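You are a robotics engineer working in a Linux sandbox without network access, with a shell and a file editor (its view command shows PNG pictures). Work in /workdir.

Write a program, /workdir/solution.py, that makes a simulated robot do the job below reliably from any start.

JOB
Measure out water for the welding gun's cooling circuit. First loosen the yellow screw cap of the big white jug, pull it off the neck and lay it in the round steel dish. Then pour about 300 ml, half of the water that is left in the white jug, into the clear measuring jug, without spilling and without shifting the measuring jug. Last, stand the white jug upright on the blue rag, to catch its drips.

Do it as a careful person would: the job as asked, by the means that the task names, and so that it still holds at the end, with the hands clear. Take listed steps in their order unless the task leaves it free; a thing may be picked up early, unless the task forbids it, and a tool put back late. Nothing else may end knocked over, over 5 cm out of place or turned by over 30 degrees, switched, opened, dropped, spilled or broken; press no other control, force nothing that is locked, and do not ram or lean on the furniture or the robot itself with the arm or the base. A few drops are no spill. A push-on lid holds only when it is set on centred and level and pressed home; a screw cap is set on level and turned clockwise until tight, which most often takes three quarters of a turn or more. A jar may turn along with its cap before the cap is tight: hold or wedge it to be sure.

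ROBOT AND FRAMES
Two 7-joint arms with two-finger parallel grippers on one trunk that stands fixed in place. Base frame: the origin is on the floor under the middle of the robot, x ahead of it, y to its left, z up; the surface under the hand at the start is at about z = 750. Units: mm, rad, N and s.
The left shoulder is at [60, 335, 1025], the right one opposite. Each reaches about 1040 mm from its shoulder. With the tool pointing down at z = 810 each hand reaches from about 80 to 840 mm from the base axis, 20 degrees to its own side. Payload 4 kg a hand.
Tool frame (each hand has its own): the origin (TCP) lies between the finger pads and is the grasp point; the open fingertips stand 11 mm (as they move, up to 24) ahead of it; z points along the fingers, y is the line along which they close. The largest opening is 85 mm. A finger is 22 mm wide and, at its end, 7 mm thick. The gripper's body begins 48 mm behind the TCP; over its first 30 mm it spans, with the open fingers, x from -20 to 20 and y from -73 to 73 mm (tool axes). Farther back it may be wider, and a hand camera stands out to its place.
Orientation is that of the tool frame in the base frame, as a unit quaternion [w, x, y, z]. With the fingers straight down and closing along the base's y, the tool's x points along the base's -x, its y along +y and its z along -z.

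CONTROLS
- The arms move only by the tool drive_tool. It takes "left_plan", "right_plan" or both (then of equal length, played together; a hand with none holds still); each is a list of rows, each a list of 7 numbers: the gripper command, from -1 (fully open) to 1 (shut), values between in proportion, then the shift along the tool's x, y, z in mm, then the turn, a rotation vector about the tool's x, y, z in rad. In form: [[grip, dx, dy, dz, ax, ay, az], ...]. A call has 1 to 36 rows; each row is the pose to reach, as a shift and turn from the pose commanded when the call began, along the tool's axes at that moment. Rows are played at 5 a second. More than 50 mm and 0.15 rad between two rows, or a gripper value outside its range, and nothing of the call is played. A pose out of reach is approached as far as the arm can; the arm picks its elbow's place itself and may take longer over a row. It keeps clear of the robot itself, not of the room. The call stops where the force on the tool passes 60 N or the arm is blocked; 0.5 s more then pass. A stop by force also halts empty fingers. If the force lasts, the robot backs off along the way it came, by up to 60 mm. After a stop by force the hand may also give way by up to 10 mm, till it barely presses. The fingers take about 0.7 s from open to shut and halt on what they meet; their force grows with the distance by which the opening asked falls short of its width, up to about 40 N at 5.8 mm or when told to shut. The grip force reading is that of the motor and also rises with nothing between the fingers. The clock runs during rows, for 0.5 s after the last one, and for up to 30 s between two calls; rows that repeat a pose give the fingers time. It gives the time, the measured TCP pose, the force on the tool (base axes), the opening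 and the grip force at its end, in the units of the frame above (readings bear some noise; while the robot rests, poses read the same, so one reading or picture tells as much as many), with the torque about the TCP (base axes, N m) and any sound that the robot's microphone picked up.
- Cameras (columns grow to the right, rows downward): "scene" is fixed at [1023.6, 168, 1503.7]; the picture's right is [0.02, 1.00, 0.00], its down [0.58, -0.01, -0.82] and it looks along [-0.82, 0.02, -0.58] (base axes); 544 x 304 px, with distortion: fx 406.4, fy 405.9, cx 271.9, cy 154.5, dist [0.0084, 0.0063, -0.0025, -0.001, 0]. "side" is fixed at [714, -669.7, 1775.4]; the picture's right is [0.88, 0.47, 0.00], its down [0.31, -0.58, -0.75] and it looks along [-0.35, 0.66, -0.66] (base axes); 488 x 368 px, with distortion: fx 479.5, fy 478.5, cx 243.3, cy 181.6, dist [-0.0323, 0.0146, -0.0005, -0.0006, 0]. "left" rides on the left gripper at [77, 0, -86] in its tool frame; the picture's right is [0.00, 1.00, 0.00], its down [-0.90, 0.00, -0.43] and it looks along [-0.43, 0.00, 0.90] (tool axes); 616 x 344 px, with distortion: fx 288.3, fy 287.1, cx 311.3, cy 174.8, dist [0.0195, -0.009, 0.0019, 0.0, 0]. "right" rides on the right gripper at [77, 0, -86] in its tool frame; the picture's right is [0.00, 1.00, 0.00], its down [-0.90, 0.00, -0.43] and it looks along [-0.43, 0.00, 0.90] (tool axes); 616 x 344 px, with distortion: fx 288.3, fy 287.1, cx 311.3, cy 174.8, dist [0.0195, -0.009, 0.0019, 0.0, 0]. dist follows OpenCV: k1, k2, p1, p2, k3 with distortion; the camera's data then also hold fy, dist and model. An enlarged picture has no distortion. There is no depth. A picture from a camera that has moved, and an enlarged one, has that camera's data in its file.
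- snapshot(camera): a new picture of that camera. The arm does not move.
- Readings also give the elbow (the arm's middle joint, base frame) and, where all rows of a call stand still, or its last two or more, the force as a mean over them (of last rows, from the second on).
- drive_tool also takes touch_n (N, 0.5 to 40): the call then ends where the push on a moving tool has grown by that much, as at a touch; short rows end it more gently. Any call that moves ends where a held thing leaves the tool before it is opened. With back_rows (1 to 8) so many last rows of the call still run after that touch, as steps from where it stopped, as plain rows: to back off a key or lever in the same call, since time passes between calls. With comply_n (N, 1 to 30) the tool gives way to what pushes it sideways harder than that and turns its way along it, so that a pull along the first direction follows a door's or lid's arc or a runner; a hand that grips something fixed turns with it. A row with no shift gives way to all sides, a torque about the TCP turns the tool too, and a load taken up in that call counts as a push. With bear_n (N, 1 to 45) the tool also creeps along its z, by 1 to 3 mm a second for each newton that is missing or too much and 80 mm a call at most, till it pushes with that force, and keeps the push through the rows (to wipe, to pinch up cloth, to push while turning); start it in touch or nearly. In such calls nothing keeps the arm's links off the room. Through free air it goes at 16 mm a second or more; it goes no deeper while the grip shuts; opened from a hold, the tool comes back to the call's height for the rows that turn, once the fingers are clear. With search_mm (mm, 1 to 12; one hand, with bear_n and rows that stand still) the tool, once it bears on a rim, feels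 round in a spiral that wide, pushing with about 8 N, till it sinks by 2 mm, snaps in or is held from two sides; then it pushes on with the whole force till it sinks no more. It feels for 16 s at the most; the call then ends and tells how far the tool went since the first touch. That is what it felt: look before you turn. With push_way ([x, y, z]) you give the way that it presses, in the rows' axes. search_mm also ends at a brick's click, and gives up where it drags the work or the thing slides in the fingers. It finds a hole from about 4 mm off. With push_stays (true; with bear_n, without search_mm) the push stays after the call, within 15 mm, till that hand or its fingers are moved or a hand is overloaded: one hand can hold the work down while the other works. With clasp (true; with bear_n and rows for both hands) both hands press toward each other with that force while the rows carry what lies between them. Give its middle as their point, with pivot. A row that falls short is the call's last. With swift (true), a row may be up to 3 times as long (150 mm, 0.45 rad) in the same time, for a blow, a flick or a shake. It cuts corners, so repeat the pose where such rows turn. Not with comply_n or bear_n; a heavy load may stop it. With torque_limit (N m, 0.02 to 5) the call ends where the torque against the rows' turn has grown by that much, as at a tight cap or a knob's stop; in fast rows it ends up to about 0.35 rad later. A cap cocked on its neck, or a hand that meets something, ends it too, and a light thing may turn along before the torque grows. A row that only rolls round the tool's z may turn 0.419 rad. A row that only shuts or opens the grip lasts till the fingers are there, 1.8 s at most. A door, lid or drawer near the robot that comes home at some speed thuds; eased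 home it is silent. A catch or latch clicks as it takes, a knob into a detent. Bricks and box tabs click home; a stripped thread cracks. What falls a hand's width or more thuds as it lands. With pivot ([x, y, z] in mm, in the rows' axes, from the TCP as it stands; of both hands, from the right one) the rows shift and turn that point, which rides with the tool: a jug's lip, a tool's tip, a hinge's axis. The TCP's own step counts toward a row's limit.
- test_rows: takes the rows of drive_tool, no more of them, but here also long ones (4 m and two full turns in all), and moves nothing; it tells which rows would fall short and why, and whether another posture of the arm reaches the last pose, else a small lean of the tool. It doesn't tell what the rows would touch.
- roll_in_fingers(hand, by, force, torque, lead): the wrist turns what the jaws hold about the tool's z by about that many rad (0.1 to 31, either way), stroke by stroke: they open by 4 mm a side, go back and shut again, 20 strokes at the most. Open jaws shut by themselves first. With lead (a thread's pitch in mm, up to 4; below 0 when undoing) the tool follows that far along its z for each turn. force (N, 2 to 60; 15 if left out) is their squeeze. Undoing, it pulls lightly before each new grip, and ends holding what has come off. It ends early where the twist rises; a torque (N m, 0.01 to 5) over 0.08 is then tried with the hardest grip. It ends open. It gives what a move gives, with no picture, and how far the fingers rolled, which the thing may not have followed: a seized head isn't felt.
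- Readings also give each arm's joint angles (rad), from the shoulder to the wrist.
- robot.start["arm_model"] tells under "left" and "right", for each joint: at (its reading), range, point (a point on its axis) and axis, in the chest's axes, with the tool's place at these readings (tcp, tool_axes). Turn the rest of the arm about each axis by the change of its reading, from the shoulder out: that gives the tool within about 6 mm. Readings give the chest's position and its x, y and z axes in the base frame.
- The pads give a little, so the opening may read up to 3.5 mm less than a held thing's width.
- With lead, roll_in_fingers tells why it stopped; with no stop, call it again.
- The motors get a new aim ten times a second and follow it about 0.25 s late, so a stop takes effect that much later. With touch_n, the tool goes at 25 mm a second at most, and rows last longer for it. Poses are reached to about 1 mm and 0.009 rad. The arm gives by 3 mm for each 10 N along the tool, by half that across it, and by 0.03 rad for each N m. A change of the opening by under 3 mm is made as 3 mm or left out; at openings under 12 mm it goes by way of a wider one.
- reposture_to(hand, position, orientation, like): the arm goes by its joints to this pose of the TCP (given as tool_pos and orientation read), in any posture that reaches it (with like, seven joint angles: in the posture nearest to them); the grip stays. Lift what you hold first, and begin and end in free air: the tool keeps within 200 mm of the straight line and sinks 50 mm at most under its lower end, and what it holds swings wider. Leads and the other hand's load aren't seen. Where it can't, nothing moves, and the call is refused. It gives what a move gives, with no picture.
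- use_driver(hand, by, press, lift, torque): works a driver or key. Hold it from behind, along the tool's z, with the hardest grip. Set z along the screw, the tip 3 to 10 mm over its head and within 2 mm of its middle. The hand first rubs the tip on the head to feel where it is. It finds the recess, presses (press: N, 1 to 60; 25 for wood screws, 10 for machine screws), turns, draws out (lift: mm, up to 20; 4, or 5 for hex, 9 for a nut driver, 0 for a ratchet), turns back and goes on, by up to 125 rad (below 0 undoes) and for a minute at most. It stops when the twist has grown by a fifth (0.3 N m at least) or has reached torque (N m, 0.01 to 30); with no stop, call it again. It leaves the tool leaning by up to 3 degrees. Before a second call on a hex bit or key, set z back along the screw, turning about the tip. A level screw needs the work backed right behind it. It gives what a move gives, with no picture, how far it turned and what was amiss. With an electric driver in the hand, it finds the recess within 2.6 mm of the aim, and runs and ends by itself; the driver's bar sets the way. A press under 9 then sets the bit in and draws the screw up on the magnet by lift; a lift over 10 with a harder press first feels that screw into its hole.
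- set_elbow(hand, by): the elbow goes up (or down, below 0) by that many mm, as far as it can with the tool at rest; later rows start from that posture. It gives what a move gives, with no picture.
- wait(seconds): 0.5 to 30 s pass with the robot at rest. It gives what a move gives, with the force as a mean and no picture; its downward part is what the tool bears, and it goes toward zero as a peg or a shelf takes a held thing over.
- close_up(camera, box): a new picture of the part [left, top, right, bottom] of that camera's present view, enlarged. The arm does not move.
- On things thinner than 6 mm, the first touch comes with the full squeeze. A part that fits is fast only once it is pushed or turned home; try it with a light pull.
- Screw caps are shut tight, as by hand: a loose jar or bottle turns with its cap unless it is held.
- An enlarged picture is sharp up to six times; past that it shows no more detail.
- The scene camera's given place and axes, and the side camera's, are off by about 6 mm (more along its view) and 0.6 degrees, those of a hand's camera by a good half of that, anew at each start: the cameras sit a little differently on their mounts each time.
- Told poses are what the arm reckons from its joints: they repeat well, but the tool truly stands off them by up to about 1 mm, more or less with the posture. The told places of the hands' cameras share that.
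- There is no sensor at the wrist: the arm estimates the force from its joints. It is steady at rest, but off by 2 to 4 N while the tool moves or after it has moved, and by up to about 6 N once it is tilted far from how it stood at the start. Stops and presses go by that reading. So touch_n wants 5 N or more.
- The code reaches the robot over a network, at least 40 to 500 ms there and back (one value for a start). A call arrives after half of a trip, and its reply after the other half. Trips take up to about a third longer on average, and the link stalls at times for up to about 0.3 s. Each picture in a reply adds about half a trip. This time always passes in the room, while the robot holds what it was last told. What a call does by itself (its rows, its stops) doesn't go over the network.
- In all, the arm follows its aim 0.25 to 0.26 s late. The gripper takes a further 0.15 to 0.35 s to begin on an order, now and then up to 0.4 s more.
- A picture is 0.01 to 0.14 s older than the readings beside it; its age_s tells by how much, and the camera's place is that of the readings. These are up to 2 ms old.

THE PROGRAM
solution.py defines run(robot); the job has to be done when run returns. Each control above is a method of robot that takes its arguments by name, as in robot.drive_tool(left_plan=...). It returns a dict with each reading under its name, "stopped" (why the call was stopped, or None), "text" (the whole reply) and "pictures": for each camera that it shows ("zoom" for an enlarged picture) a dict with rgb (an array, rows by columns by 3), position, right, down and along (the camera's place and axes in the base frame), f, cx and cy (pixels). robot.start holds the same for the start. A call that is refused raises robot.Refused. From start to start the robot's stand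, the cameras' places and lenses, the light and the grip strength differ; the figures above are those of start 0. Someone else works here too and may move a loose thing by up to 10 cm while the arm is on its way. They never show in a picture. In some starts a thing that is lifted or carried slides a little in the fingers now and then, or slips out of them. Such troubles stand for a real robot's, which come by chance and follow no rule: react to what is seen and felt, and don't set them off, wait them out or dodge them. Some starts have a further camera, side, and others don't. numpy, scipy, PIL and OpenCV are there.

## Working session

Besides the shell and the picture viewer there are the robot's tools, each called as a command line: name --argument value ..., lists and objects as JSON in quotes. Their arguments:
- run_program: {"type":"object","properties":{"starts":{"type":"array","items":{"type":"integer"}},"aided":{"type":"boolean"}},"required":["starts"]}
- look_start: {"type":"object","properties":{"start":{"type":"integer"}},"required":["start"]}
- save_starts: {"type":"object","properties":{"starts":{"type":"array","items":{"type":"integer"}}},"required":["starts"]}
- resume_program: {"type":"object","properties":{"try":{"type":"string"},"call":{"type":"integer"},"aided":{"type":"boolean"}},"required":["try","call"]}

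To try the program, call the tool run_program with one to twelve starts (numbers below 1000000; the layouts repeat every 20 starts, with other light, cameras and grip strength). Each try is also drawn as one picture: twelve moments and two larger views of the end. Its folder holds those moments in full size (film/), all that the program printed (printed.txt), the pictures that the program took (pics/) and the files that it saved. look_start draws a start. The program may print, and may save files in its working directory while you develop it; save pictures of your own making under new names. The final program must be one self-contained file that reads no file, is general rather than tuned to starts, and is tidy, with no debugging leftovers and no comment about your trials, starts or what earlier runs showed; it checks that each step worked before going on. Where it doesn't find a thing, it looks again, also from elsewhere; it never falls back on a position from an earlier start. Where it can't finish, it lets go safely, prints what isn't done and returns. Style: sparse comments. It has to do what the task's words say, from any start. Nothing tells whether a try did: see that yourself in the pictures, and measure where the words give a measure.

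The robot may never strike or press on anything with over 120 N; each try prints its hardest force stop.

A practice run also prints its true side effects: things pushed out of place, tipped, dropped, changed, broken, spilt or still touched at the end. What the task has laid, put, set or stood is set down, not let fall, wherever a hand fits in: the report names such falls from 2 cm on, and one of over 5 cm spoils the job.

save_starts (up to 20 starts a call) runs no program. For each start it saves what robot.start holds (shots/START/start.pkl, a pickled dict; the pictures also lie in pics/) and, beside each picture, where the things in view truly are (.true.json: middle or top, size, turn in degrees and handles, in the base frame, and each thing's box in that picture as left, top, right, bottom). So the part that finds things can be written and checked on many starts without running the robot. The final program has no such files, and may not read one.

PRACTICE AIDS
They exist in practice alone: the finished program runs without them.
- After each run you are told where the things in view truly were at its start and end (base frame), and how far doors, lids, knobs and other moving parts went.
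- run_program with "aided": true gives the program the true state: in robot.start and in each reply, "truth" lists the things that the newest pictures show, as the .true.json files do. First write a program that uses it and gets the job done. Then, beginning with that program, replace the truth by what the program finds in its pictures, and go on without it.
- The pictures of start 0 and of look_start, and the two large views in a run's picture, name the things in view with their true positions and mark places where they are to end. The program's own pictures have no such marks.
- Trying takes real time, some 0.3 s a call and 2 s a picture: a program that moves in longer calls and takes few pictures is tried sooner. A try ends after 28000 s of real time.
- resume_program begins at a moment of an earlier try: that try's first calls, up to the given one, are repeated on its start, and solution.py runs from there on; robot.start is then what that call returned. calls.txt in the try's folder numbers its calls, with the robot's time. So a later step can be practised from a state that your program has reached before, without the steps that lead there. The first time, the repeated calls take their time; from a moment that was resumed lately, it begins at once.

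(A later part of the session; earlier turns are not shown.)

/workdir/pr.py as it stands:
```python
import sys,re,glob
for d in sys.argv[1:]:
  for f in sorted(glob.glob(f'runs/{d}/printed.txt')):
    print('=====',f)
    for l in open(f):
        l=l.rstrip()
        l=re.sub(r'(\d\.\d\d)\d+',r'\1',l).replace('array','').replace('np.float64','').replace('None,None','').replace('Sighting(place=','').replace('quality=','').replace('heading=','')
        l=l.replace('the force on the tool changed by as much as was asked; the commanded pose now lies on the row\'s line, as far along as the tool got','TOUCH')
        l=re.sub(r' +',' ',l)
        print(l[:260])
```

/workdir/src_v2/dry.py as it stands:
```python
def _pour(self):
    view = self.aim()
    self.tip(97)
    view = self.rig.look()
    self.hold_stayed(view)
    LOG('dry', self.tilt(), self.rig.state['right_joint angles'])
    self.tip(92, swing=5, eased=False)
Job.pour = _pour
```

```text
        T 183.6 deion[366, -153, 1045]11.0,5 (mouth [ 363. -162. 1166.] in hand [  4.  14. 239.] err [-2. 23. -6.] [-4.  2. 14.] rot [ 3.  5. 13.])
        T 185.6 deion[366, -154, 951]12.0,5 (mouth [ 363. -163. 1072.] in hand [  3.  14. 239.] err [-3. 23. -6.] [-4.  2. 14.] rot [ 3.  4. 13.])
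187.8 spot rag Sighting(place=array([ 360. , -138.3,  753. ]), quality=0.6655980348587036, heading=0) | w 84.8 24.0 38.9
195.1 gauge [-2.7  5.3  0. ] 0.9890103936195374 bar [-69.8  -2.7 169.3] | w 84.8 24.0 38.8
195.1 gauge [0.  0.3 0. ] 0.9868780970573425 bar [-69.9  -2.7 169.4] | w 84.8 24.0 38.8
        T 196.7 deion[364, -151, 942]9.0,7 (mouth [ 359. -163. 1062.] in hand [  3.  22. 240.] err [ 0. 25. -5.] [-6.  3. 14.] rot [-0.  5. 15.])
      stop drive_tool 200.5 stopped in row 14 (right hand): the force on the tool changed by as much as was asked; the commanded pose now lies on the row's line, as far along as the tool got
        T 200.5 deion[364, -151, 892]9.0,6 (mouth [ 363. -162. 1012.] in hand [  1.  21. 240.] err [-2. 24. -5.] [-5.  2. 13.] rot [ 0.  4. 14.]) shop [359, -142, 753]None,None
200.5 down [ 357.4 -138.2  762.3] | w 84.8 24.0 38.7
        T 202.1 deion[363, -162, 889]8.0,2
        T 203.6 deion[363, -163, 888]7.0,1
        T 206.8 deion[366, -163, 888]7.0,0
210.1 spot open jug Sighting(place=array([ 365.7, -162.6,  750. ]), quality=np.float64(0.9856695682524048), heading=np.float64(187.5)) | w 84.8 42.5 0.2
Done, with about 300 ml in the measuring jug.

start 16: the program ran to its end; ended at 434 s after 174 calls; force stops 0; side effects: none; picture: runs/017_start16/film.png
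truly, at the start (base frame, mm): deionised water jug middle [450.0, 100.0, 884.0], turned -90.0 degrees; measuring jug middle [445.0, 380.0, 822.0], turned 0.0 degrees; shop rag middle [413.0, -142.0, 753.0], its own corners [[316.0, -48.0, 753.0], [317.0, -233.0, 753.0], [503.0, -233.0, 755.0], [503.0, -48.0, 753.0]], 100% lying open; lid middle [450.0, 100.0, 1010.0], turned -90.0 degrees; marker pen middle [568.0, -140.0, 759.0], turned -95.0 degrees; worn electrode cap middle [630.0, -125.0, 761.0], turned -90.0 degrees; worn electrode cap middle [630.0, -35.0, 761.0], turned -90.0 degrees; worn electrode cap middle [650.0, -80.0, 761.0], turned -90.0 degrees; reinforcing bracket middle [610.0, 42.0, 775.0], turned -83.0 degrees
truly, at the end (base frame, mm): deionised water jug middle [413.0, -125.0, 888.0], turned -4.0 degrees; measuring jug middle [445.0, 380.0, 822.0], turned 0.0 degrees; shop rag middle [419.0, -142.0, 753.0], its own corners [[319.0, -51.0, 753.0], [327.0, -236.0, 753.0], [513.0, -230.0, 755.0], [505.0, -45.0, 753.0]], 100% lying open; marker pen middle [568.0, -140.0, 759.0], turned -95.0 degrees; clamp switch middle [441.0, -530.0, 839.0], turned to 0.0 degrees (shut 0.0, open 60.0); blue reset button middle [355.0, -530.0, 834.0], slid to -0.0 (shut 0.0, open 4.0); worn electrode cap middle [650.0, -80.0, 761.0], turned -90.0 degrees
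truly, parts that move: clamp switch turns from 0 (shut) to 60 (open) degrees: 0 at the start, 0 to 0 on the way, 0 at the end; blue reset button slides from 0 (shut) to 4 (open) mm: -0 at the start, -0 to -0 on the way, -0 at the end; yellow toggle lever turns from 0 (shut) to 60 (open) degrees: -0.1 at the start, -0.1 to -0.1 on the way, -0.1 at the end; green cooling water valve turns from 0 (shut) to 90 (open) degrees: 0 at the start, 0 to 0 on the way, 0 at the end; blue air valve turns from 0 (shut) to 90 (open) degrees: 0 at the start, 0 to 0 on the way, 0 at the end; zero count button slides from 0 (shut) to 4 (open) mm: -0 at the start, -0 to -0 on the way, -0 at the end
 24.0 42.5
        T 354.5 deion[410, -120, 888]-2.0,0
Setback: the left hand fell short: None
360.6 SETBACK stand_jug | w 85.2 42.4 0.0
368.1 spot open jug Sighting(place=array([ 411.6, -119.9,  750. ]), quality=np.float64(0.9888937345281354), heading=np.float64(178.5)) | w 85.2 42.4 0.1
        T 377.7 deion[409, -117, 888]-1.0,2
        T 379.6 deion[412, -120, 888]-2.0,1 (mouth [ 413. -118. 1009.] in hand [ -3.   1. 259.] err [-3.  1.  4.] [ 0. -0. -1.] rot [ 0. -0. -1.])
379.6 bar | w 85.2 24.0 43.1
        T 386.8 deion[414, -121, 911]-2.0,1 (mouth [ 413. -119. 1032.] in hand [ -2.   0. 258.] err [-3. -0.  5.] [-2. -1. -3.] rot [ 1.  0. -1.]) shop [419, -141, 753]None,None
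386.8 lifted | w 85.2 24.0 42.7
        T 391.0 deion[413, -120, 1082]-2.0,1 (mouth [ 412. -118. 1203.] in hand [ -2.   1. 258.] err [-3. -0.  6.] [-2. -1. -3.] rot [ 1.  0. -1.])
391.0 lifted | w 85.2 24.0 42.7
        T 392.7 deion[414, -129, 1084]-13.0,3 (mouth [ 414. -135. 1205.] in hand [ -1.   2. 257.] err [-2.  1.  5.] [-3. -0. -3.] rot [-0.  1. -0.])
392.7 upright | w 85.2 24.0 43.2
398.7 spot rag Sighting(place=array([ 418.3, -135. ,  753. ]), quality=0.9348956942558289, heading=0) | w 85.2 24.0 42.9
        T 401.0 deion[419, -130, 1057]-2.0,3 (mouth [ 420. -136. 1178.] in hand [ -1.   2. 258.] err [-2.  1.  5.] [-3. -1. -3.] rot [-0.  1. -0.])
        T 403.1 deion[419, -131, 963]-2.0,3 (mouth [ 421. -137. 1084.] in hand [ -2.   2. 258.] err [-3.  2.  5.] [-3. -1. -2.] rot [ 0.  0. -0.])
406.3 spot rag Sighting(place=array([ 415., -135.,  753.]), quality=0.5760414600372314, heading=0) | w 85.2 24.0 43.3
414.0 gauge [-4.   2.3  0. ] 0.9761114120483398 bar [-65.6  -3.1 161.4] | w 85.2 24.0 43.1
414.0 gauge [0. 0. 0.] 0.9737263917922974 bar [-65.6  -3.1 161.4] | w 85.2 24.0 43.1
        T 416.1 deion[413, -129, 952]-3.0,2 (mouth [ 413. -133. 1073.] in hand [ -2.   2. 258.] err [ 1. -1.  5.] [-2. -0. -4.] rot [-0.  1. -0.])
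      stop drive_tool 420.4 stopped in row 17 (right hand): the force on the tool changed by as much as was asked; the commanded pose now lies on the row's line, as far along as the tool got
        T 420.4 deion[413, -130, 889]-3.0,2 (mouth [ 414. -134. 1010.] in hand [ -2.   3. 257.] err [ 1. -1.  5.] [-2. -1. -3.] rot [-0.  0.  0.])
420.4 down [ 415.2 -135.2  750.2] | w 85.2 24.0 42.5
        T 422.1 deion[413, -126, 888]-3.0,0
Setback: the left hand fell short: None
428.2 SETBACK stand_jug | w 85.2 42.0 0.0
Not done: standing the white jug on the rag

start 17: the program ran to its end; ended at 209 s after 78 calls; force stops 0; side effects: none; picture: runs/017_start17/film.png
truly, at the start (base frame, mm): deionised water jug middle [400.0, 100.0, 884.0], turned -90.0 degrees; measuring jug middle [395.0, 380.0, 822.0], turned 0.0 degrees; shop rag middle [363.0, -142.0, 753.0], its own corners [[266.0, -48.0, 753.0], [267.0, -233.0, 753.0], [453.0, -233.0, 755.0], [453.0, -48.0, 753.0]], 100% lying open; lid middle [400.0, 100.0, 1010.0], turned -90.0 degrees
truly, at the end (base frame, mm): deionised water jug middle [364.0, -145.0, 888.0], turned 1.0 degrees; measuring jug middle [395.0, 380.0, 822.0], turned 0.0 degrees; shop rag middle [359.0, -144.0, 753.0], its own corners [[267.0, -45.0, 753.0], [259.0, -230.0, 753.0], [445.0, -239.0, 755.0], [453.0, -54.0, 753.0]], 100% lying open; marker pen middle [518.0, -140.0, 759.0], turned -95.0 degrees; worn electrode cap middle [580.0, -125.0, 761.0], turned -90.0 degrees; worn electrode cap middle [600.0, -80.0, 761.0], turned -90.0 degrees; clamp switch middle [391.0, -530.0, 839.0], turned to 0.0 degrees (shut 0.0, open 60.0); worn electrode cap middle [580.0, -35.0, 761.0], turned -90.0 degrees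; blue reset button middle [305.0, -530.0, 834.0], slid to -0.0 (shut 0.0, open 4.0); reinforcing bracket middle [560.0, 42.0, 775.0], turned -83.0 degrees; zero count button middle [305.0, -605.0, 834.0], slid to -0.0 (shut 0.0, open 4.0); reinforcing bracket middle [556.0, 114.0, 775.0], turned -88.0 degrees
truly, parts that move: clamp switch turns from 0 (shut) to 60 (open) degrees: 0 at the start, 0 to 0 on the way, 0 at the end; blue reset button slides from 0 (shut) to 4 (open) mm: -0 at the start, -0 to -0 on the way, -0 at the end; green cooling water valve turns from 0 (shut) to 90 (open) degrees: 0 at the start, 0 to 0 on the way, 0 at the end; blue air valve turns from 0 (shut) to 90 (open) degrees: 0 at the start, 0 to 0 on the way, 0 at the end; weld switch turns from 0 (shut) to 60 (open) degrees: 0 at the start, 0 to 0 on the way, 0 at the end; zero count button slides from 0 (shut) to 4 (open) mm: -0 at the start, -0 to -0 on the way, -0 at the end; program dial turns from 0 (shut) to 90 (open) degrees: 0 at the start, 0 to 0 on the way, 0 at the end
5.1 23.9 36.8
        T 167.0 deion[516, 337, 1007]149.0,96 (mouth [401. 374. 994.] in hand [ -3.  11. 253.] err [-3. -1.  1.] [-2. -1.  1.] rot [-3. -1.  7.])
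167.0 mouth [-1.  -0.7  0. ] 0.8925465941429138 | w 85.1 23.9 37.0
167.0 dry 96.88624805440561 [1.574, 0.784, 0.838, 1.602, -2.777, 0.391, 0.911] | w 85.1 23.9 37.0
        T 168.5 deion[519, 335, 1006]126.0,91 (mouth [ 404.  373. 1004.] in hand [ -3.  12. 253.] err [-3. -0.  0.] [-2. -1.  1.] rot [-3. -2.  7.])
        T 171.3 deion[471, 176, 1029]-12.0,69 (mouth [ 362.  204. 1073.] in hand [ -6.  19. 253.] err [-5.  7.  1.] [-5. -2.  3.] rot [-6. -3.  9.])
        T 175.8 deion[358, -141, 1078]-6.0,3 (mouth [ 358. -135. 1199.] in hand [ -0.   5. 251.] err [-1. -7. -2.] [3. 0. 2.] rot [1. 0. 8.])
175.8 upright | w 85.1 23.9 36.5
        T 177.1 deion[358, -142, 1078]-5.0,2 (mouth [ 359. -138. 1199.] in hand [ -2.   8. 251.] err [-2. -4. -2.] [ 2. -0.  4.] rot [ 1. -0. 10.])
181.3 spot rag Sighting(place=array([ 361.7, -138.3,  753. ]), quality=0.9573261737823486, heading=0) | w 85.1 23.9 37.0
        T 183.3 deion[364, -140, 1050]6.0,1 (mouth [ 363. -139. 1171.] in hand [ -1.  13. 250.] err [-1.  0. -3.] [1. 1. 5.] rot [-1.  0. 11.])
        T 185.2 deion[364, -140, 955]6.0,1 (mouth [ 363. -139. 1076.] in hand [ -1.  12. 250.] err [-1.  0. -2.] [1. 1. 5.] rot [-1.  1. 11.])
187.9 spot rag Sighting(place=array([ 361.7, -138.3,  753. ]), quality=0.5902653336524963, heading=0) | w 85.1 23.9 36.9
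195.2 gauge [-3.  6.  0.] 0.9914113283157349 bar [-70.1  -3.  163.6] | w 85.1 23.9 37.1
195.2 gauge [-0.3  0.3  0. ] 0.9882841110229492 bar [-69.9  -3.  163.6] | w 85.1 23.9 37.1
        T 196.7 deion[363, -140, 944]5.0,2 (mouth [ 359. -138. 1065.] in hand [ -1.  19. 249.] err [ 3. -0. -3.] [1. 2. 5.] rot [-3.  0. 13.])
      stop drive_tool 200.5 stopped in row 15 (right hand): the force on the tool changed by as much as was asked; the commanded pose now lies on the row's line, as far along as the tool got
        T 200.5 deion[363, -140, 889]5.0,2 (mouth [ 361. -136. 1010.] in hand [ -2.  16. 250.] err [ 2. -3. -3.] [2. 1. 5.] rot [-2.  0. 13.])
200.5 down [ 360.9 -138.8  757.7] | w 85.1 23.9 37.1
        T 202.2 deion[361, -144, 888]2.0,1 shop [359, -143, 753]None,None
        T 206.1 deion[364, -145, 888]1.0,0
208.8 spot open jug Sighting(place=array([ 364.2, -146.1,  750. ]), quality=np.float64(0.9880129020492127), heading=np.float64(180.0)) | w 85.1 42.3 0.0
Done, with about 300 ml in the measuring jug.

start 18: the program ran to its end; ended at 351 s after 144 calls; force stops 0; side effects: none; picture: runs/017_start18/film.png
truly, at the start (base frame, mm): deionised water jug middle [450.0, 100.0, 884.0], turned -90.0 degrees; measuring jug middle [445.0, 380.0, 822.0], turned 0.0 degrees; shop rag middle [413.0, -142.0, 753.0], its own corners [[316.0, -48.0, 753.0], [317.0, -233.0, 753.0], [503.0, -233.0, 755.0], [503.0, -48.0, 753.0]], 100% lying open; lid middle [450.0, 100.0, 1010.0], turned -90.0 degrees
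truly, at the end (base frame, mm): deionised water jug middle [406.0, -145.0, 888.0], turned 4.0 degrees; measuring jug middle [445.0, 380.0, 822.0], turned 0.0 degrees; shop rag middle [404.0, -140.0, 753.0], its own corners [[308.0, -45.0, 753.0], [308.0, -231.0, 753.0], [494.0, -232.0, 755.0], [495.0, -47.0, 753.0]], 100% lying open; marker pen middle [568.0, -140.0, 759.0], turned -95.0 degrees; worn electrode cap middle [630.0, -125.0, 761.0], turned -90.0 degrees; worn electrode cap middle [650.0, -80.0, 761.0], turned -90.0 degrees; worn electrode cap middle [630.0, -35.0, 761.0], turned -90.0 degrees; clamp switch middle [441.0, -530.0, 839.0], turned to 0.0 degrees (shut 0.0, open 60.0); blue reset button middle [355.0, -530.0, 834.0], slid to -0.0 (shut 0.0, open 4.0); reinforcing bracket middle [610.0, 42.0, 775.0], turned -83.0 degrees; weld switch middle [441.0, -605.0, 839.0], turned to 0.0 degrees (shut 0.0, open 60.0); zero count button middle [355.0, -605.0, 834.0], slid to -0.0 (shut 0.0, open 4.0); reinforcing bracket middle [606.0, 114.0, 775.0], turned -88.0 degrees
truly, parts that move: clamp switch turns from 0 (shut) to 60 (open) degrees: 0 at the start, 0 to 0 on the way, 0 at the end; blue reset button slides from 0 (shut) to 4 (open) mm: -0 at the start, -0 to -0 on the way, -0 at the end; yellow toggle lever turns from 0 (shut) to 60 (open) degrees: -0.1 at the start, -0.1 to -0.1 on the way, -0.1 at the end; blue air valve turns from 0 (shut) to 90 (open) degrees: 0 at the start, 0 to 0 on the way, 0 at the end; weld switch turns from 0 (shut) to 60 (open) degrees: 0 at the start, 0 to 0 on the way, 0 at the end; zero count button slides from 0 (shut) to 4 (open) mm: -0 at the start, -0 to -0 on the way, -0 at the end; program dial turns from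 0 (shut) to 90 (open) degrees: 0 at the start, 0 to 0 on the way, 0 at the end
 stand_jug | w 85.1 42.6 0.1
292.8 spot open jug Sighting(place=array([ 419. , -151.1,  750. ]), quality=np.float64(0.993473443354849), heading=np.float64(184.5)) | w 85.1 42.6 0.0
        T 302.6 deion[414, -148, 888]5.0,1
        T 304.4 deion[418, -150, 888]4.0,1 (mouth [ 419. -148. 1009.] in hand [ -1.  -2. 259.] err [-1. -2.  4.] [ 1.  0. -0.] rot [ 1.  0. -0.])
304.4 bar | w 85.1 23.9 36.8
        T 311.4 deion[422, -155, 889]5.0,1 (mouth [ 420. -155. 1010.] in hand [ -3.   5. 235.] err [ -3.   3. -18.] [-2. -1. -2.] rot [0. 1. 1.])
311.4 lifted | w 85.1 23.9 37.2
        T 314.7 deion[425, -161, 1053]8.0,6 (mouth [ 416. -152. 1173.] in hand [  2.   3. 230.] err [  1.   1. -23.] [2. 2. 1.] rot [5. 3. 3.])
314.7 lifted | w 85.1 23.9 36.6
        T 316.7 deion[416, -142, 1056]-7.0,4 (mouth [ 411. -148. 1177.] in hand [  0.  16. 229.] err [  0.  14. -24.] [-3.  2.  4.] rot [-1.  3.  7.])
316.7 upright | w 85.1 23.9 37.2
322.4 spot rag Sighting(place=array([ 408.3, -133.3,  753. ]), quality=0.9464337229728699, heading=0) | w 85.1 23.9 37.4
        T 324.5 deion[412, -140, 1030]2.0,3 (mouth [ 410. -145. 1151.] in hand [ -1.  14. 230.] err [ -1.  12. -23.] [-2.  1.  4.] rot [1. 3. 6.])
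        T 326.5 deion[412, -141, 934]3.0,4 (mouth [ 408. -147. 1055.] in hand [  1.  16. 230.] err [  1.  13. -23.] [-3.  2.  5.] rot [-0.  4.  7.])
329.1 spot rag Sighting(place=array([ 408.3, -133.3,  753. ]), quality=0.5078421235084534, heading=0) | w 85.1 23.9 37.1
336.6 gauge [-7.  -2.7  0. ] 0.9899280071258545 bar [-61.3  -2.9 160.6] | w 85.1 23.9 37.1
336.6 gauge [0. 0. 0.] 0.9908068776130676 bar [-61.3  -2.9 160.6] | w 85.1 23.9 37.1
        T 338.2 deion[405, -141, 924]3.0,3 (mouth [ 402. -145. 1045.] in hand [ -1.  13. 230.] err [  6.  13. -23.] [-2.  1.  5.] rot [2. 3. 7.])
      stop drive_tool 341.1 stopped in row 11 (right hand): the force on the tool changed by as much as was asked; the commanded pose now lies on the row's line, as far along as the tool got
        T 341.1 deion[404, -141, 889]4.0,2 (mouth [ 401. -138. 1010.] in hand [  1.   4. 229.] err [  8.   4. -23.] [2. 2. 4.] rot [6. 4. 5.]) shop [405, -141, 753]None,None
341.1 down [ 406.5 -132.5  778.1] | w 85.1 23.9 36.5
        T 342.7 deion[404, -146, 888]4.0,1
        T 347.9 deion[406, -145, 888]4.0,0
350.8 spot open jug Sighting(place=array([ 409.8, -145.8,  750. ]), quality=np.float64(0.9926964575321366), heading=np.float64(184.5)) | w 85.1 42.2 0.0
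Done, with about 300 ml in the measuring jug.

start 19: the program ran to its end; ended at 227 s after 78 calls; force stops 0; side effects: none; picture: runs/017_start19/film.png
truly, at the start (base frame, mm): deionised water jug middle [400.0, 100.0, 884.0], turned -90.0 degrees; measuring jug middle [395.0, 380.0, 822.0], turned 0.0 degrees; shop rag middle [363.0, -142.0, 753.0], its own corners [[266.0, -48.0, 753.0], [267.0, -233.0, 753.0], [453.0, -233.0, 755.0], [453.0, -48.0, 753.0]], 100% lying open; lid middle [400.0, 100.0, 1010.0], turned -90.0 degrees; marker pen middle [518.0, -140.0, 759.0], turned -95.0 degrees; worn electrode cap middle [580.0, -35.0, 761.0], turned -90.0 degrees; reinforcing bracket middle [560.0, 42.0, 775.0], turned -83.0 degrees; worn electrode cap middle [580.0, -125.0, 761.0], turned -90.0 degrees; worn electrode cap middle [600.0, -80.0, 761.0], turned -90.0 degrees; reinforcing bracket middle [556.0, 114.0, 775.0], turned -88.0 degrees
truly, at the end (base frame, mm): deionised water jug middle [365.0, -147.0, 888.0], turned 4.0 degrees; measuring jug middle [395.0, 380.0, 822.0], turned 0.0 degrees; shop rag middle [359.0, -142.0, 753.0], its own corners [[263.0, -47.0, 753.0], [264.0, -233.0, 753.0], [450.0, -234.0, 755.0], [450.0, -48.0, 753.0]], 100% lying open; marker pen middle [518.0, -140.0, 759.0], turned -95.0 degrees; worn electrode cap middle [580.0, -125.0, 761.0], turned -90.0 degrees; worn electrode cap middle [600.0, -80.0, 761.0], turned -90.0 degrees; worn electrode cap middle [580.0, -35.0, 761.0], turned -90.0 degrees; clamp switch middle [391.0, -530.0, 839.0], turned to 0.0 degrees (shut 0.0, open 60.0); blue reset button middle [305.0, -530.0, 834.0], slid to -0.0 (shut 0.0, open 4.0); reinforcing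 bracket middle [560.0, 42.0, 775.0], turned -83.0 degrees; zero count button middle [305.0, -605.0, 834.0], slid to -0.0 (shut 0.0, open 4.0); reinforcing bracket middle [556.0, 114.0, 775.0], turned -88.0 degrees
truly, parts that move: blue reset button slides from 0 (shut) to 4 (open) mm: -0 at the start, -0 to -0 on the way, -0 at the end; yellow toggle lever turns from 0 (shut) to 60 (open) degrees: -0.1 at the start, -0.1 to -0.1 on the way, -0.1 at the end; green cooling water valve turns from 0 (shut) to 90 (open) degrees: 0 at the start, 0 to 0 on the way, 0 at the end; blue air valve turns from 0 (shut) to 90 (open) degrees: 0 at the start, 0 to 0 on the way, 0 at the end; clamp switch turns from 0 (shut) to 60 (open) degrees: 0 at the start, 0 to 0 on the way, 0 at the end; zero count button slides from 0 (shut) to 4 (open) mm: -0 at the start, -0 to -0 on the way, -0 at the end
. ]] 0.42651803615698275 | w 85.2 24.0 29.4
        T 179.5 deion[513, 331, 1009]142.0,97 (mouth [401. 375. 994.] in hand [  0.  -2. 253.] err [-2. -0.  0.] [1. 0. 2.] rot [5. 2. 4.])
179.5 mouth [-1.  -1.3  0. ] 0.9206525683403015 | w 85.2 24.0 29.5
179.5 dry 96.94872462508523 [1.384, 0.688, 0.578, 1.543, -2.51, 0.291, 0.85] | w 85.2 24.0 29.5
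        T 181.5 deion[516, 330, 1008]109.0,92 (mouth [ 403.  373. 1003.] in hand [ -0.   1. 253.] err [-3.  2. -0.] [0. 0. 3.] rot [4. 2. 4.])
        T 185.3 deion[473, 171, 1032]-13.0,70 (mouth [ 367.  212. 1073.] in hand [  0.  -0. 252.] err [-2.  1. -1.] [ 1. -0.  3.] rot [5. 2. 4.])
        T 189.8 deion[369, -149, 1077]-8.0,2 (mouth [ 366. -151. 1198.] in hand [  1.   5. 251.] err [-1.  6. -2.] [-1.  1.  3.] rot [3. 2. 4.])
189.8 upright | w 85.2 24.0 29.9
        T 191.4 deion[368, -149, 1077]-7.0,1 (mouth [ 366. -148. 1198.] in hand [  2.   1. 251.] err [-0.  2. -2.] [1. 1. 3.] rot [4. 3. 5.])
195.3 spot rag Sighting(place=array([ 363.3, -135. ,  753. ]), quality=0.9534244537353516, heading=0) | w 85.2 24.0 30.2
        T 197.9 deion[365, -139, 1049]3.0,1 (mouth [ 363. -138. 1170.] in hand [  3.   1. 250.] err [ 0.  2. -3.] [1. 1. 3.] rot [4. 3. 5.])
        T 200.2 deion[366, -140, 954]3.0,2 (mouth [ 363. -137. 1075.] in hand [  2.   1. 249.] err [ 0.  2. -4.] [1. 1. 3.] rot [5. 3. 5.])
202.5 spot rag Sighting(place=array([ 363.3, -136.7,  753. ]), quality=0.5460616946220398, heading=0) | w 85.2 24.0 29.4
210.8 gauge [-3.7  1.7  0. ] 0.9895045757293701 bar [-66.1  -3.1 160.1] | w 85.2 24.0 30.0
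210.8 gauge [0. 0. 0.] 0.9887436628341675 bar [-66.1  -3.1 160.1] | w 85.2 24.0 30.0
        T 213.0 deion[363, -141, 943]4.0,3 (mouth [ 359. -145. 1064.] in hand [  2.   9. 250.] err [ 4.  8. -3.] [-2.  2.  5.] rot [2. 3. 7.])
      stop drive_tool 217.1 stopped in row 15 (right hand): the force on the tool changed by as much as was asked; the commanded pose now lies on the row's line, as far along as the tool got
        T 217.1 deion[362, -143, 890]4.0,2 (mouth [ 362. -147. 1011.] in hand [  1.   9. 251.] err [ 3.  9. -3.] [-2.  1.  5.] rot [2. 2. 7.]) shop [360, -142, 753]None,None
217.1 down [ 361.5 -137.   758.8] | w 85.2 24.0 29.6
        T 218.9 deion[363, -148, 888]3.0,1
        T 222.5 deion[365, -147, 888]4.0,0
225.7 spot open jug Sighting(place=array([ 367.2, -146.7,  750. ]), quality=np.float64(0.989981627029975), heading=np.float64(184.5)) | w 85.2 42.4 0.1
Done, with about 300 ml in the measuring jug.
```

```bash
cd /workdir; python3 pr.py '017_start*' | grep -E "=====|SETB|Setback|^1[0-9][0-9].[0-9] gauge .*bar|sound" | grep -v "gauge \[ *-\?0\.[0-9]* *-\?[01]\.[0-9]* *0\. *\]" | cut -c1-110 | awk '/Setback/{s=$0;next} /SETBACK/{print $1,$3,s;next} {print}'; python3 pr.py 017_start1{2,6} | grep -B4 "left hand fell" | head -24 | cut -c1-150; tail -22 runs/017_start16/calls.txt | head -14 | tr '\n' ';'
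```

```text
===== runs/017_start10/printed.txt
138.7 gauge [-3.7 7.3 2. ] 0.78 bar [-67.5 -3. 160. ] | w 85.1 24.1 40.2
138.7 gauge [ 1.3 0.7 -5. ] 0.80 bar [-69. -3. 165.1] | w 85.1 24.1 40.2
171.9 gauge [-3.3 -1.3 0. ] 0.98 bar [-65.4 -3. 164.9] | w 85.1 24.1 40.0
185.3 stand_jug Setback: the left hand fell short: None
191.6 stand_jug Setback: the left hand fell short: None
251.0 stand_jug Setback: the left hand fell short: None
===== runs/017_start11/printed.txt
149.3 gauge [ 3. 1.3 -1. ] 0.85 bar [-72.4 -3. 162.2] | w 85.1 23.9 34.9
===== runs/017_start12/printed.txt
148.0 gauge [ 1.3 -5. -1. ] 0.85 bar [-69. -3. 161.1] | w 85.3 23.9 35.6
184.7 gauge [-3.3 2. 0. ] 0.98 bar [-66.2 -3. 161.3] | w 85.3 23.9 35.8
197.3 stand_jug Setback: the left hand fell short: None
204.6 stand_jug Setback: the left hand fell short: None
252.7 stand_jug Setback: the left hand fell short: None
329.0 stand_jug Setback: the left hand fell short: None
362.2 stand_jug Setback: the left hand fell short: None
===== runs/017_start13/printed.txt
155.3 gauge [-1.7 2. 4.3] 0.74 bar [-67.9 -3. 157. ] | w 85.1 23.9 32.7
155.3 gauge [0. 0. 0.3] 0.74 bar [-67.9 -3. 156.6] | w 85.1 23.9 32.7
===== runs/017_start14/printed.txt
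157.4 gauge [ 4. 3. -2.7] 0.87 bar [-73.8 -3. 164.2] | w 85.2 24.1 32.2
157.4 gauge [0. 0. 0.7] 0.87 bar [-73.8 -3. 163.5] | w 85.2 24.1 32.2
193.1 gauge [-3.3 -2.3 0. ] 0.99 bar [-69.9 -2.9 163.1] | w 85.2 24.1 31.9
206.1 stand_jug Setback: the left hand fell short: None
222.8 stand_jug Setback: the fingers met the jug before its handle
235.4 stand_jug Setback: the left hand fell short: None
===== runs/017_start15/printed.txt
160.5 gauge [ 4.7 -10.3 -10.3] 0.92 bar [-71.4 -2.6 169.1] | w 84.8 24.0 38.2
160.5 gauge [-0.3 -0.7 0.7] 0.93 bar [-70.9 -2.6 168.3] | w 84.8 24.0 38.2
195.1 gauge [-2.7 5.3 0. ] 0.98 bar [-69.8 -2.7 169.3] | w 84.8 24.0 38.8
===== runs/017_start16/printed.txt
166.5 gauge [-0.3 0.7 -1.3] 0.80 bar [-68.8 -3. 162.4] | w 85.2 24.0 43.4
166.5 gauge [-0.3 -0.3 0.3] 0.81 bar [-68.4 -3. 162.1] | w 85.2 24.0 43.4
220.2 stand_jug Setback: the left hand fell short: None
290.1 stand_jug Setback: the left hand fell short: None
297.5 stand_jug Setback: the left hand fell short: None
360.6 stand_jug Setback: the left hand fell short: None
428.2 stand_jug Setback: the left hand fell short: None
===== runs/017_start17/printed.txt
160.2 gauge [-2.3 10. 2.3] 0.81 bar [-69.7 -2.9 160. ] | w 85.1 23.9 36.8
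160.2 gauge [ 1.7 1.3 -2.7] 0.88 bar [-71.7 -2.9 162.9] | w 85.1 23.9 36.8
195.2 gauge [-3. 6. 0.] 0.99 bar [-70.1 -3. 163.6] | w 85.1 23.9 37.1
===== runs/017_start18/printed.txt
147.6 gauge [ -7. 22.3 -23.7] 0.78 bar [-68.3 -7. 186.3] | w 85.1 24.3 36.7
147.6 gauge [ 0.3 0.3 -3.7] 0.88 bar [-68.7 -7. 190. ] | w 85.1 24.3 36.7
147.6 pour Setback: the white jug has slid too far in the fingers
285.8 stand_jug Setback: the left hand fell short: None
===== runs/017_start19/printed.txt
172.9 gauge [ 1. -2.7 0.7] 0.84 bar [-69.3 -3. 159.9] | w 85.2 24.0 30.7
===== runs/017_start9/printed.txt
143.1 gauge [-1. 6.7 5.7] 0.80 bar [-70. -2.8 156.3] | w 85.1 23.9 31.8
143.1 gauge [ 1. 0.7 -2. ] 0.82 bar [-71.2 -2.8 158.4] | w 85.1 23.9 31.8
150.5 gauge [-4.3 17. 0. ] 0.73 bar [-71.8 -3. 160. ] | w 85.1 23.9 31.7
150.5 gauge [ 0.3 -0.7 -4.7] 0.80 bar [-72. -3. 164.6] | w 85.1 23.9 31.7
185.4 gauge [-6. 4.7 0. ] 0.99 bar [-66.9 -3.1 164.9] | w 85.1 23.9 31.5
 stop drive_tool 189.9 stopped in row 15 (right hand): TOUCH
 T 189.9 deion[411, -134, 889]1.0,1 (mouth [ 410. -136. 1010.] in hand [ 3. -2. 247.] err [ 3. -1. -5.] [-1. 0. 1.] rot [3. 2. 2.])
189.9 down [ 413.3 -137. 759.7] | w 85.3 23.9 36.3
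 T 191.6 deion[412, -131, 888]1.0,0
Setback: the left hand fell short: None
197.3 SETBACK stand_jug | w 85.3 42.4 0.1
Setback: the left hand fell short: None
--
238.9 spot rag ([ 433.3, -140. , 753. ]), 0.93, 0) | w 85.3 23.9 36.1
 T 241.0 deion[436, -139, 1022]-3.0,10 (mouth [ 426. -154. 1142.] in hand [ 7. 17. 222.] err [ 7. 14. -31.] [-7. 5. 3.] rot [-4. 6. 6.])
 T 242.9 deion[438, -139, 927]-3.0,10 (mouth [ 425. -151. 1047.] in hand [ 9. 14. 221.] err [ 10. 11. -32.] [-6. 6. 2.] rot [-3. 8. 5.])
245.6 spot rag ([ 433.3, -140. , 753. ]), 0.52, 0) | w 85.3 23.9 35.6
Setback: the left hand fell short: None
--
315.6 spot rag ([ 433.3, -136.7, 753. ]), 0.95, -5) | w 85.3 23.9 35.8
 T 317.3 deion[438, -126, 1020]-16.0,8 (mouth [ 432. -110. 1140.] in hand [ 5. -23. 217.] err [ 4. -26. -34.] [ 8. 5. -11.] rot [10. 6. -8.])
 T 319.2 deion[437, -129, 926]-16.0,9 (mouth [ 423. -137. 1046.] in hand [ 10. 4. 220.] err [ 10. 1. -32.] [-5. 6. -6.] rot [-3. 8. -3.])
321.9 spot rag ([ 433.3, -135. , 753. ]), 0.48, -5) | w 85.3 23.9 35.9
Setback: the left hand fell short: None
--
 T 342.4 deion[427, -147, 889]-1.0,2 shop [425, -132, 753]
 stop drive_tool 345.3 stopped in row 9 (right hand): TOUCH
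 T 345.3 deion[427, -145, 888]-1.0,1
 T 348.4 deion[430, -146, 888]-1.0,0
153 391.0 s drive_tool;154 392.7 s drive_tool;155 394.2 s drive_tool;156 398.7 s drive_tool;157 399.1 s snapshot;158 401.0 s drive_tool;159 403.1 s drive_tool;160 405.1 s drive_tool;161 406.3 s drive_tool;162 406.6 s snapshot;163 409.9 s drive_tool;164 414.0 s drive_tool;165 414.5 s snapshot;166 416.1 s drive_tool;
```

```bash
cd /workdir; ls; ls src; wc -l src/*; cat src/build.sh 2>/dev/null || cat build.sh; cat pr.py; cat src/dev.py; cat src/dry.py
```

```text
build.sh
camcorr1.npy
e1.py
e2.py
e3.py
e4.py
e5.py
e6.py
k2.py
k3.py
k4.py
k5.py
kin.py
lib0.py
mont.py
mt.py
ortho.py
ov.py
ov2.py
pics
pr.py
runs
shots
solution.py
src
src_v1
src_v2
start0
summ.py
t1.py
t10.py
t11.py
t12.py
t13.py
t2.py
t3.py
t4.py
t5.py
t6.py
t7.py
t8.py
t9.py
tp.py
tri.py
v
x1.py
a_geo.py
b_see.py
c_rig.py
d_job.py
dev.py
dry.py
   91 src/a_geo.py
  230 src/b_see.py
   83 src/c_rig.py
  498 src/d_job.py
   55 src/dev.py
    8 src/dry.py
  965 total
cat src/a_geo.py src/b_see.py src/c_rig.py src/d_job.py src/dev.py "$@" > solution.py
python3 -c "import solution"
import sys,re,glob
for d in sys.argv[1:]:
  for f in sorted(glob.glob(f'runs/{d}/printed.txt')):
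    print('=====',f)
    for l in open(f):
        l=l.rstrip()
        l=re.sub(r'(\d\.\d\d)\d+',r'\1',l).replace('array','').replace('np.float64','').replace('None,None','').replace('Sighting(place=','').replace('quality=','').replace('heading=','')
        l=l.replace('the force on the tool changed by as much as was asked; the commanded pose now lies on the row\'s line, as far along as the tool got','TOUCH')
        l=re.sub(r' +',' ',l)
        print(l[:260])


import pickle
np.set_printoptions(precision=1, suppress=True, linewidth=200)
_rig, _last, _looks, _job = [], {}, [], []
_jinit = Job.__init__
def _j(self, robot):
    _jinit(self, robot); _job.append(self)
Job.__init__ = _j
_init, _look, _call = Rig.__init__, Rig.look, Rig.call
def _jug(t, axes0):
    from scipy.optimize import least_squares
    c, h = np.array(t['centre'], float), np.array(t['handles'][0], float)
    def f(w):
        A = Rotation.from_rotvec(w).as_matrix() @ axes0
        return np.r_[A @ [-70, 0, 37] - (h - c), 1.5 * (np.degrees(np.arccos(np.clip(A[2, 2], -1, 1))) - t['tilt']), 0.4 * (A[:, 0] @ toward(t['yaw'] + 90)) / (0.006 * np.hypot(*A[:2, 0]) + 0.002), 0.5 * w]
    A = Rotation.from_rotvec(least_squares(f, np.ones(3) * 1e-3).x).as_matrix() @ axes0
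    return c + 121 * A[:, 2], A
def SHOW(r):
    out = []
    for t in r.get('truth', []):
        if t['name'][:5] not in ('deion', 'measu', 'shop ', 'lid', 'parts', 'wire '): continue
        v = ([round(c) for c in t['centre']], t.get('yaw'), t.get('tilt'))
        old = _last.get(t['name'])
        if old is None or max(abs(a - b) for a, b in zip(old[0], v[0])) > 2 or (old[2] or 0) != (v[2] or 0):
            _last[t['name']] = v
            s = f"{t['name'][:5]}{v[0]}{v[1]},{v[2]}"
            rig = _rig[0]
            if t['name'].startswith('deio') and rig.grips['right'] == 1:
                p, R = rig.pose('right'); A0 = R @ BAR_GRASP.T
                m, A = _jug(t, A0); jo, jA = _job[0].jug_pose()
                s += f" (mouth {m.round()} in hand {(A0.T @ (m - p) + BAR).round()} err {(jA.T @ (m - jo) - JUG_TOP * Z).round()} {np.degrees(Rotation.from_matrix(jA.T @ A).as_rotvec()).round()} rot {np.degrees(Rotation.from_matrix(A0.T @ A).as_rotvec()).round()})"
            if t['name'] == 'lid' and rig.grips['left'] == 1:
                p, R = rig.pose('left'); s += f" (in hand {(R.T @ (np.array(t['centre']) - p)).round()})"
            out.append(s)
    if out: print('        T', _rig[0].state['clock'], ' '.join(out))
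def _i(self, robot):
    _init(self, robot); _rig.append(self)
def _l(self):
    r = self.robot.snapshot(camera="left")
    SHOW(r)
    _looks.append(dict(clock=self.state['clock'], shift=self.camera_shift, truth=r.get('truth'), right=self.pose('right'), left=self.pose('left'), hold=(_job[0].bar, _job[0].grasp)))
    pickle.dump(_looks, open('looks.pkl', 'wb'))
    return View(r["pictures"]["left"], self.camera_shift)
def _c(self, control, **a):
    s = _call(self, control, **a)
    if s: print('      stop', control, self.state['clock'], s)
    for l in self.state['text'].split('\n'):
        if 'sound' in l.lower() or 'heard' in l.lower(): print('      sound', self.state['clock'], l[:200])
    SHOW(self.state)
    return s
Rig.__init__, Rig.look, Rig.call = _i, _l, _c
def LOG(*a):
    s = _rig[0].state
    print(s['clock'], *a, '| w', s['left_grip_width'], s['right_grip_width'], s['right_grip_force'])
def _water(self, scale):
    self.tip(97)
    self.hold_stayed(self.rig.look(), 18)
    LOG('dry', self.tilt(), self.rig.state['right_joint angles'])
    self.tip(92, swing=5, eased=False)
    self.level = 300
    return True
Job.run_water = _water
```

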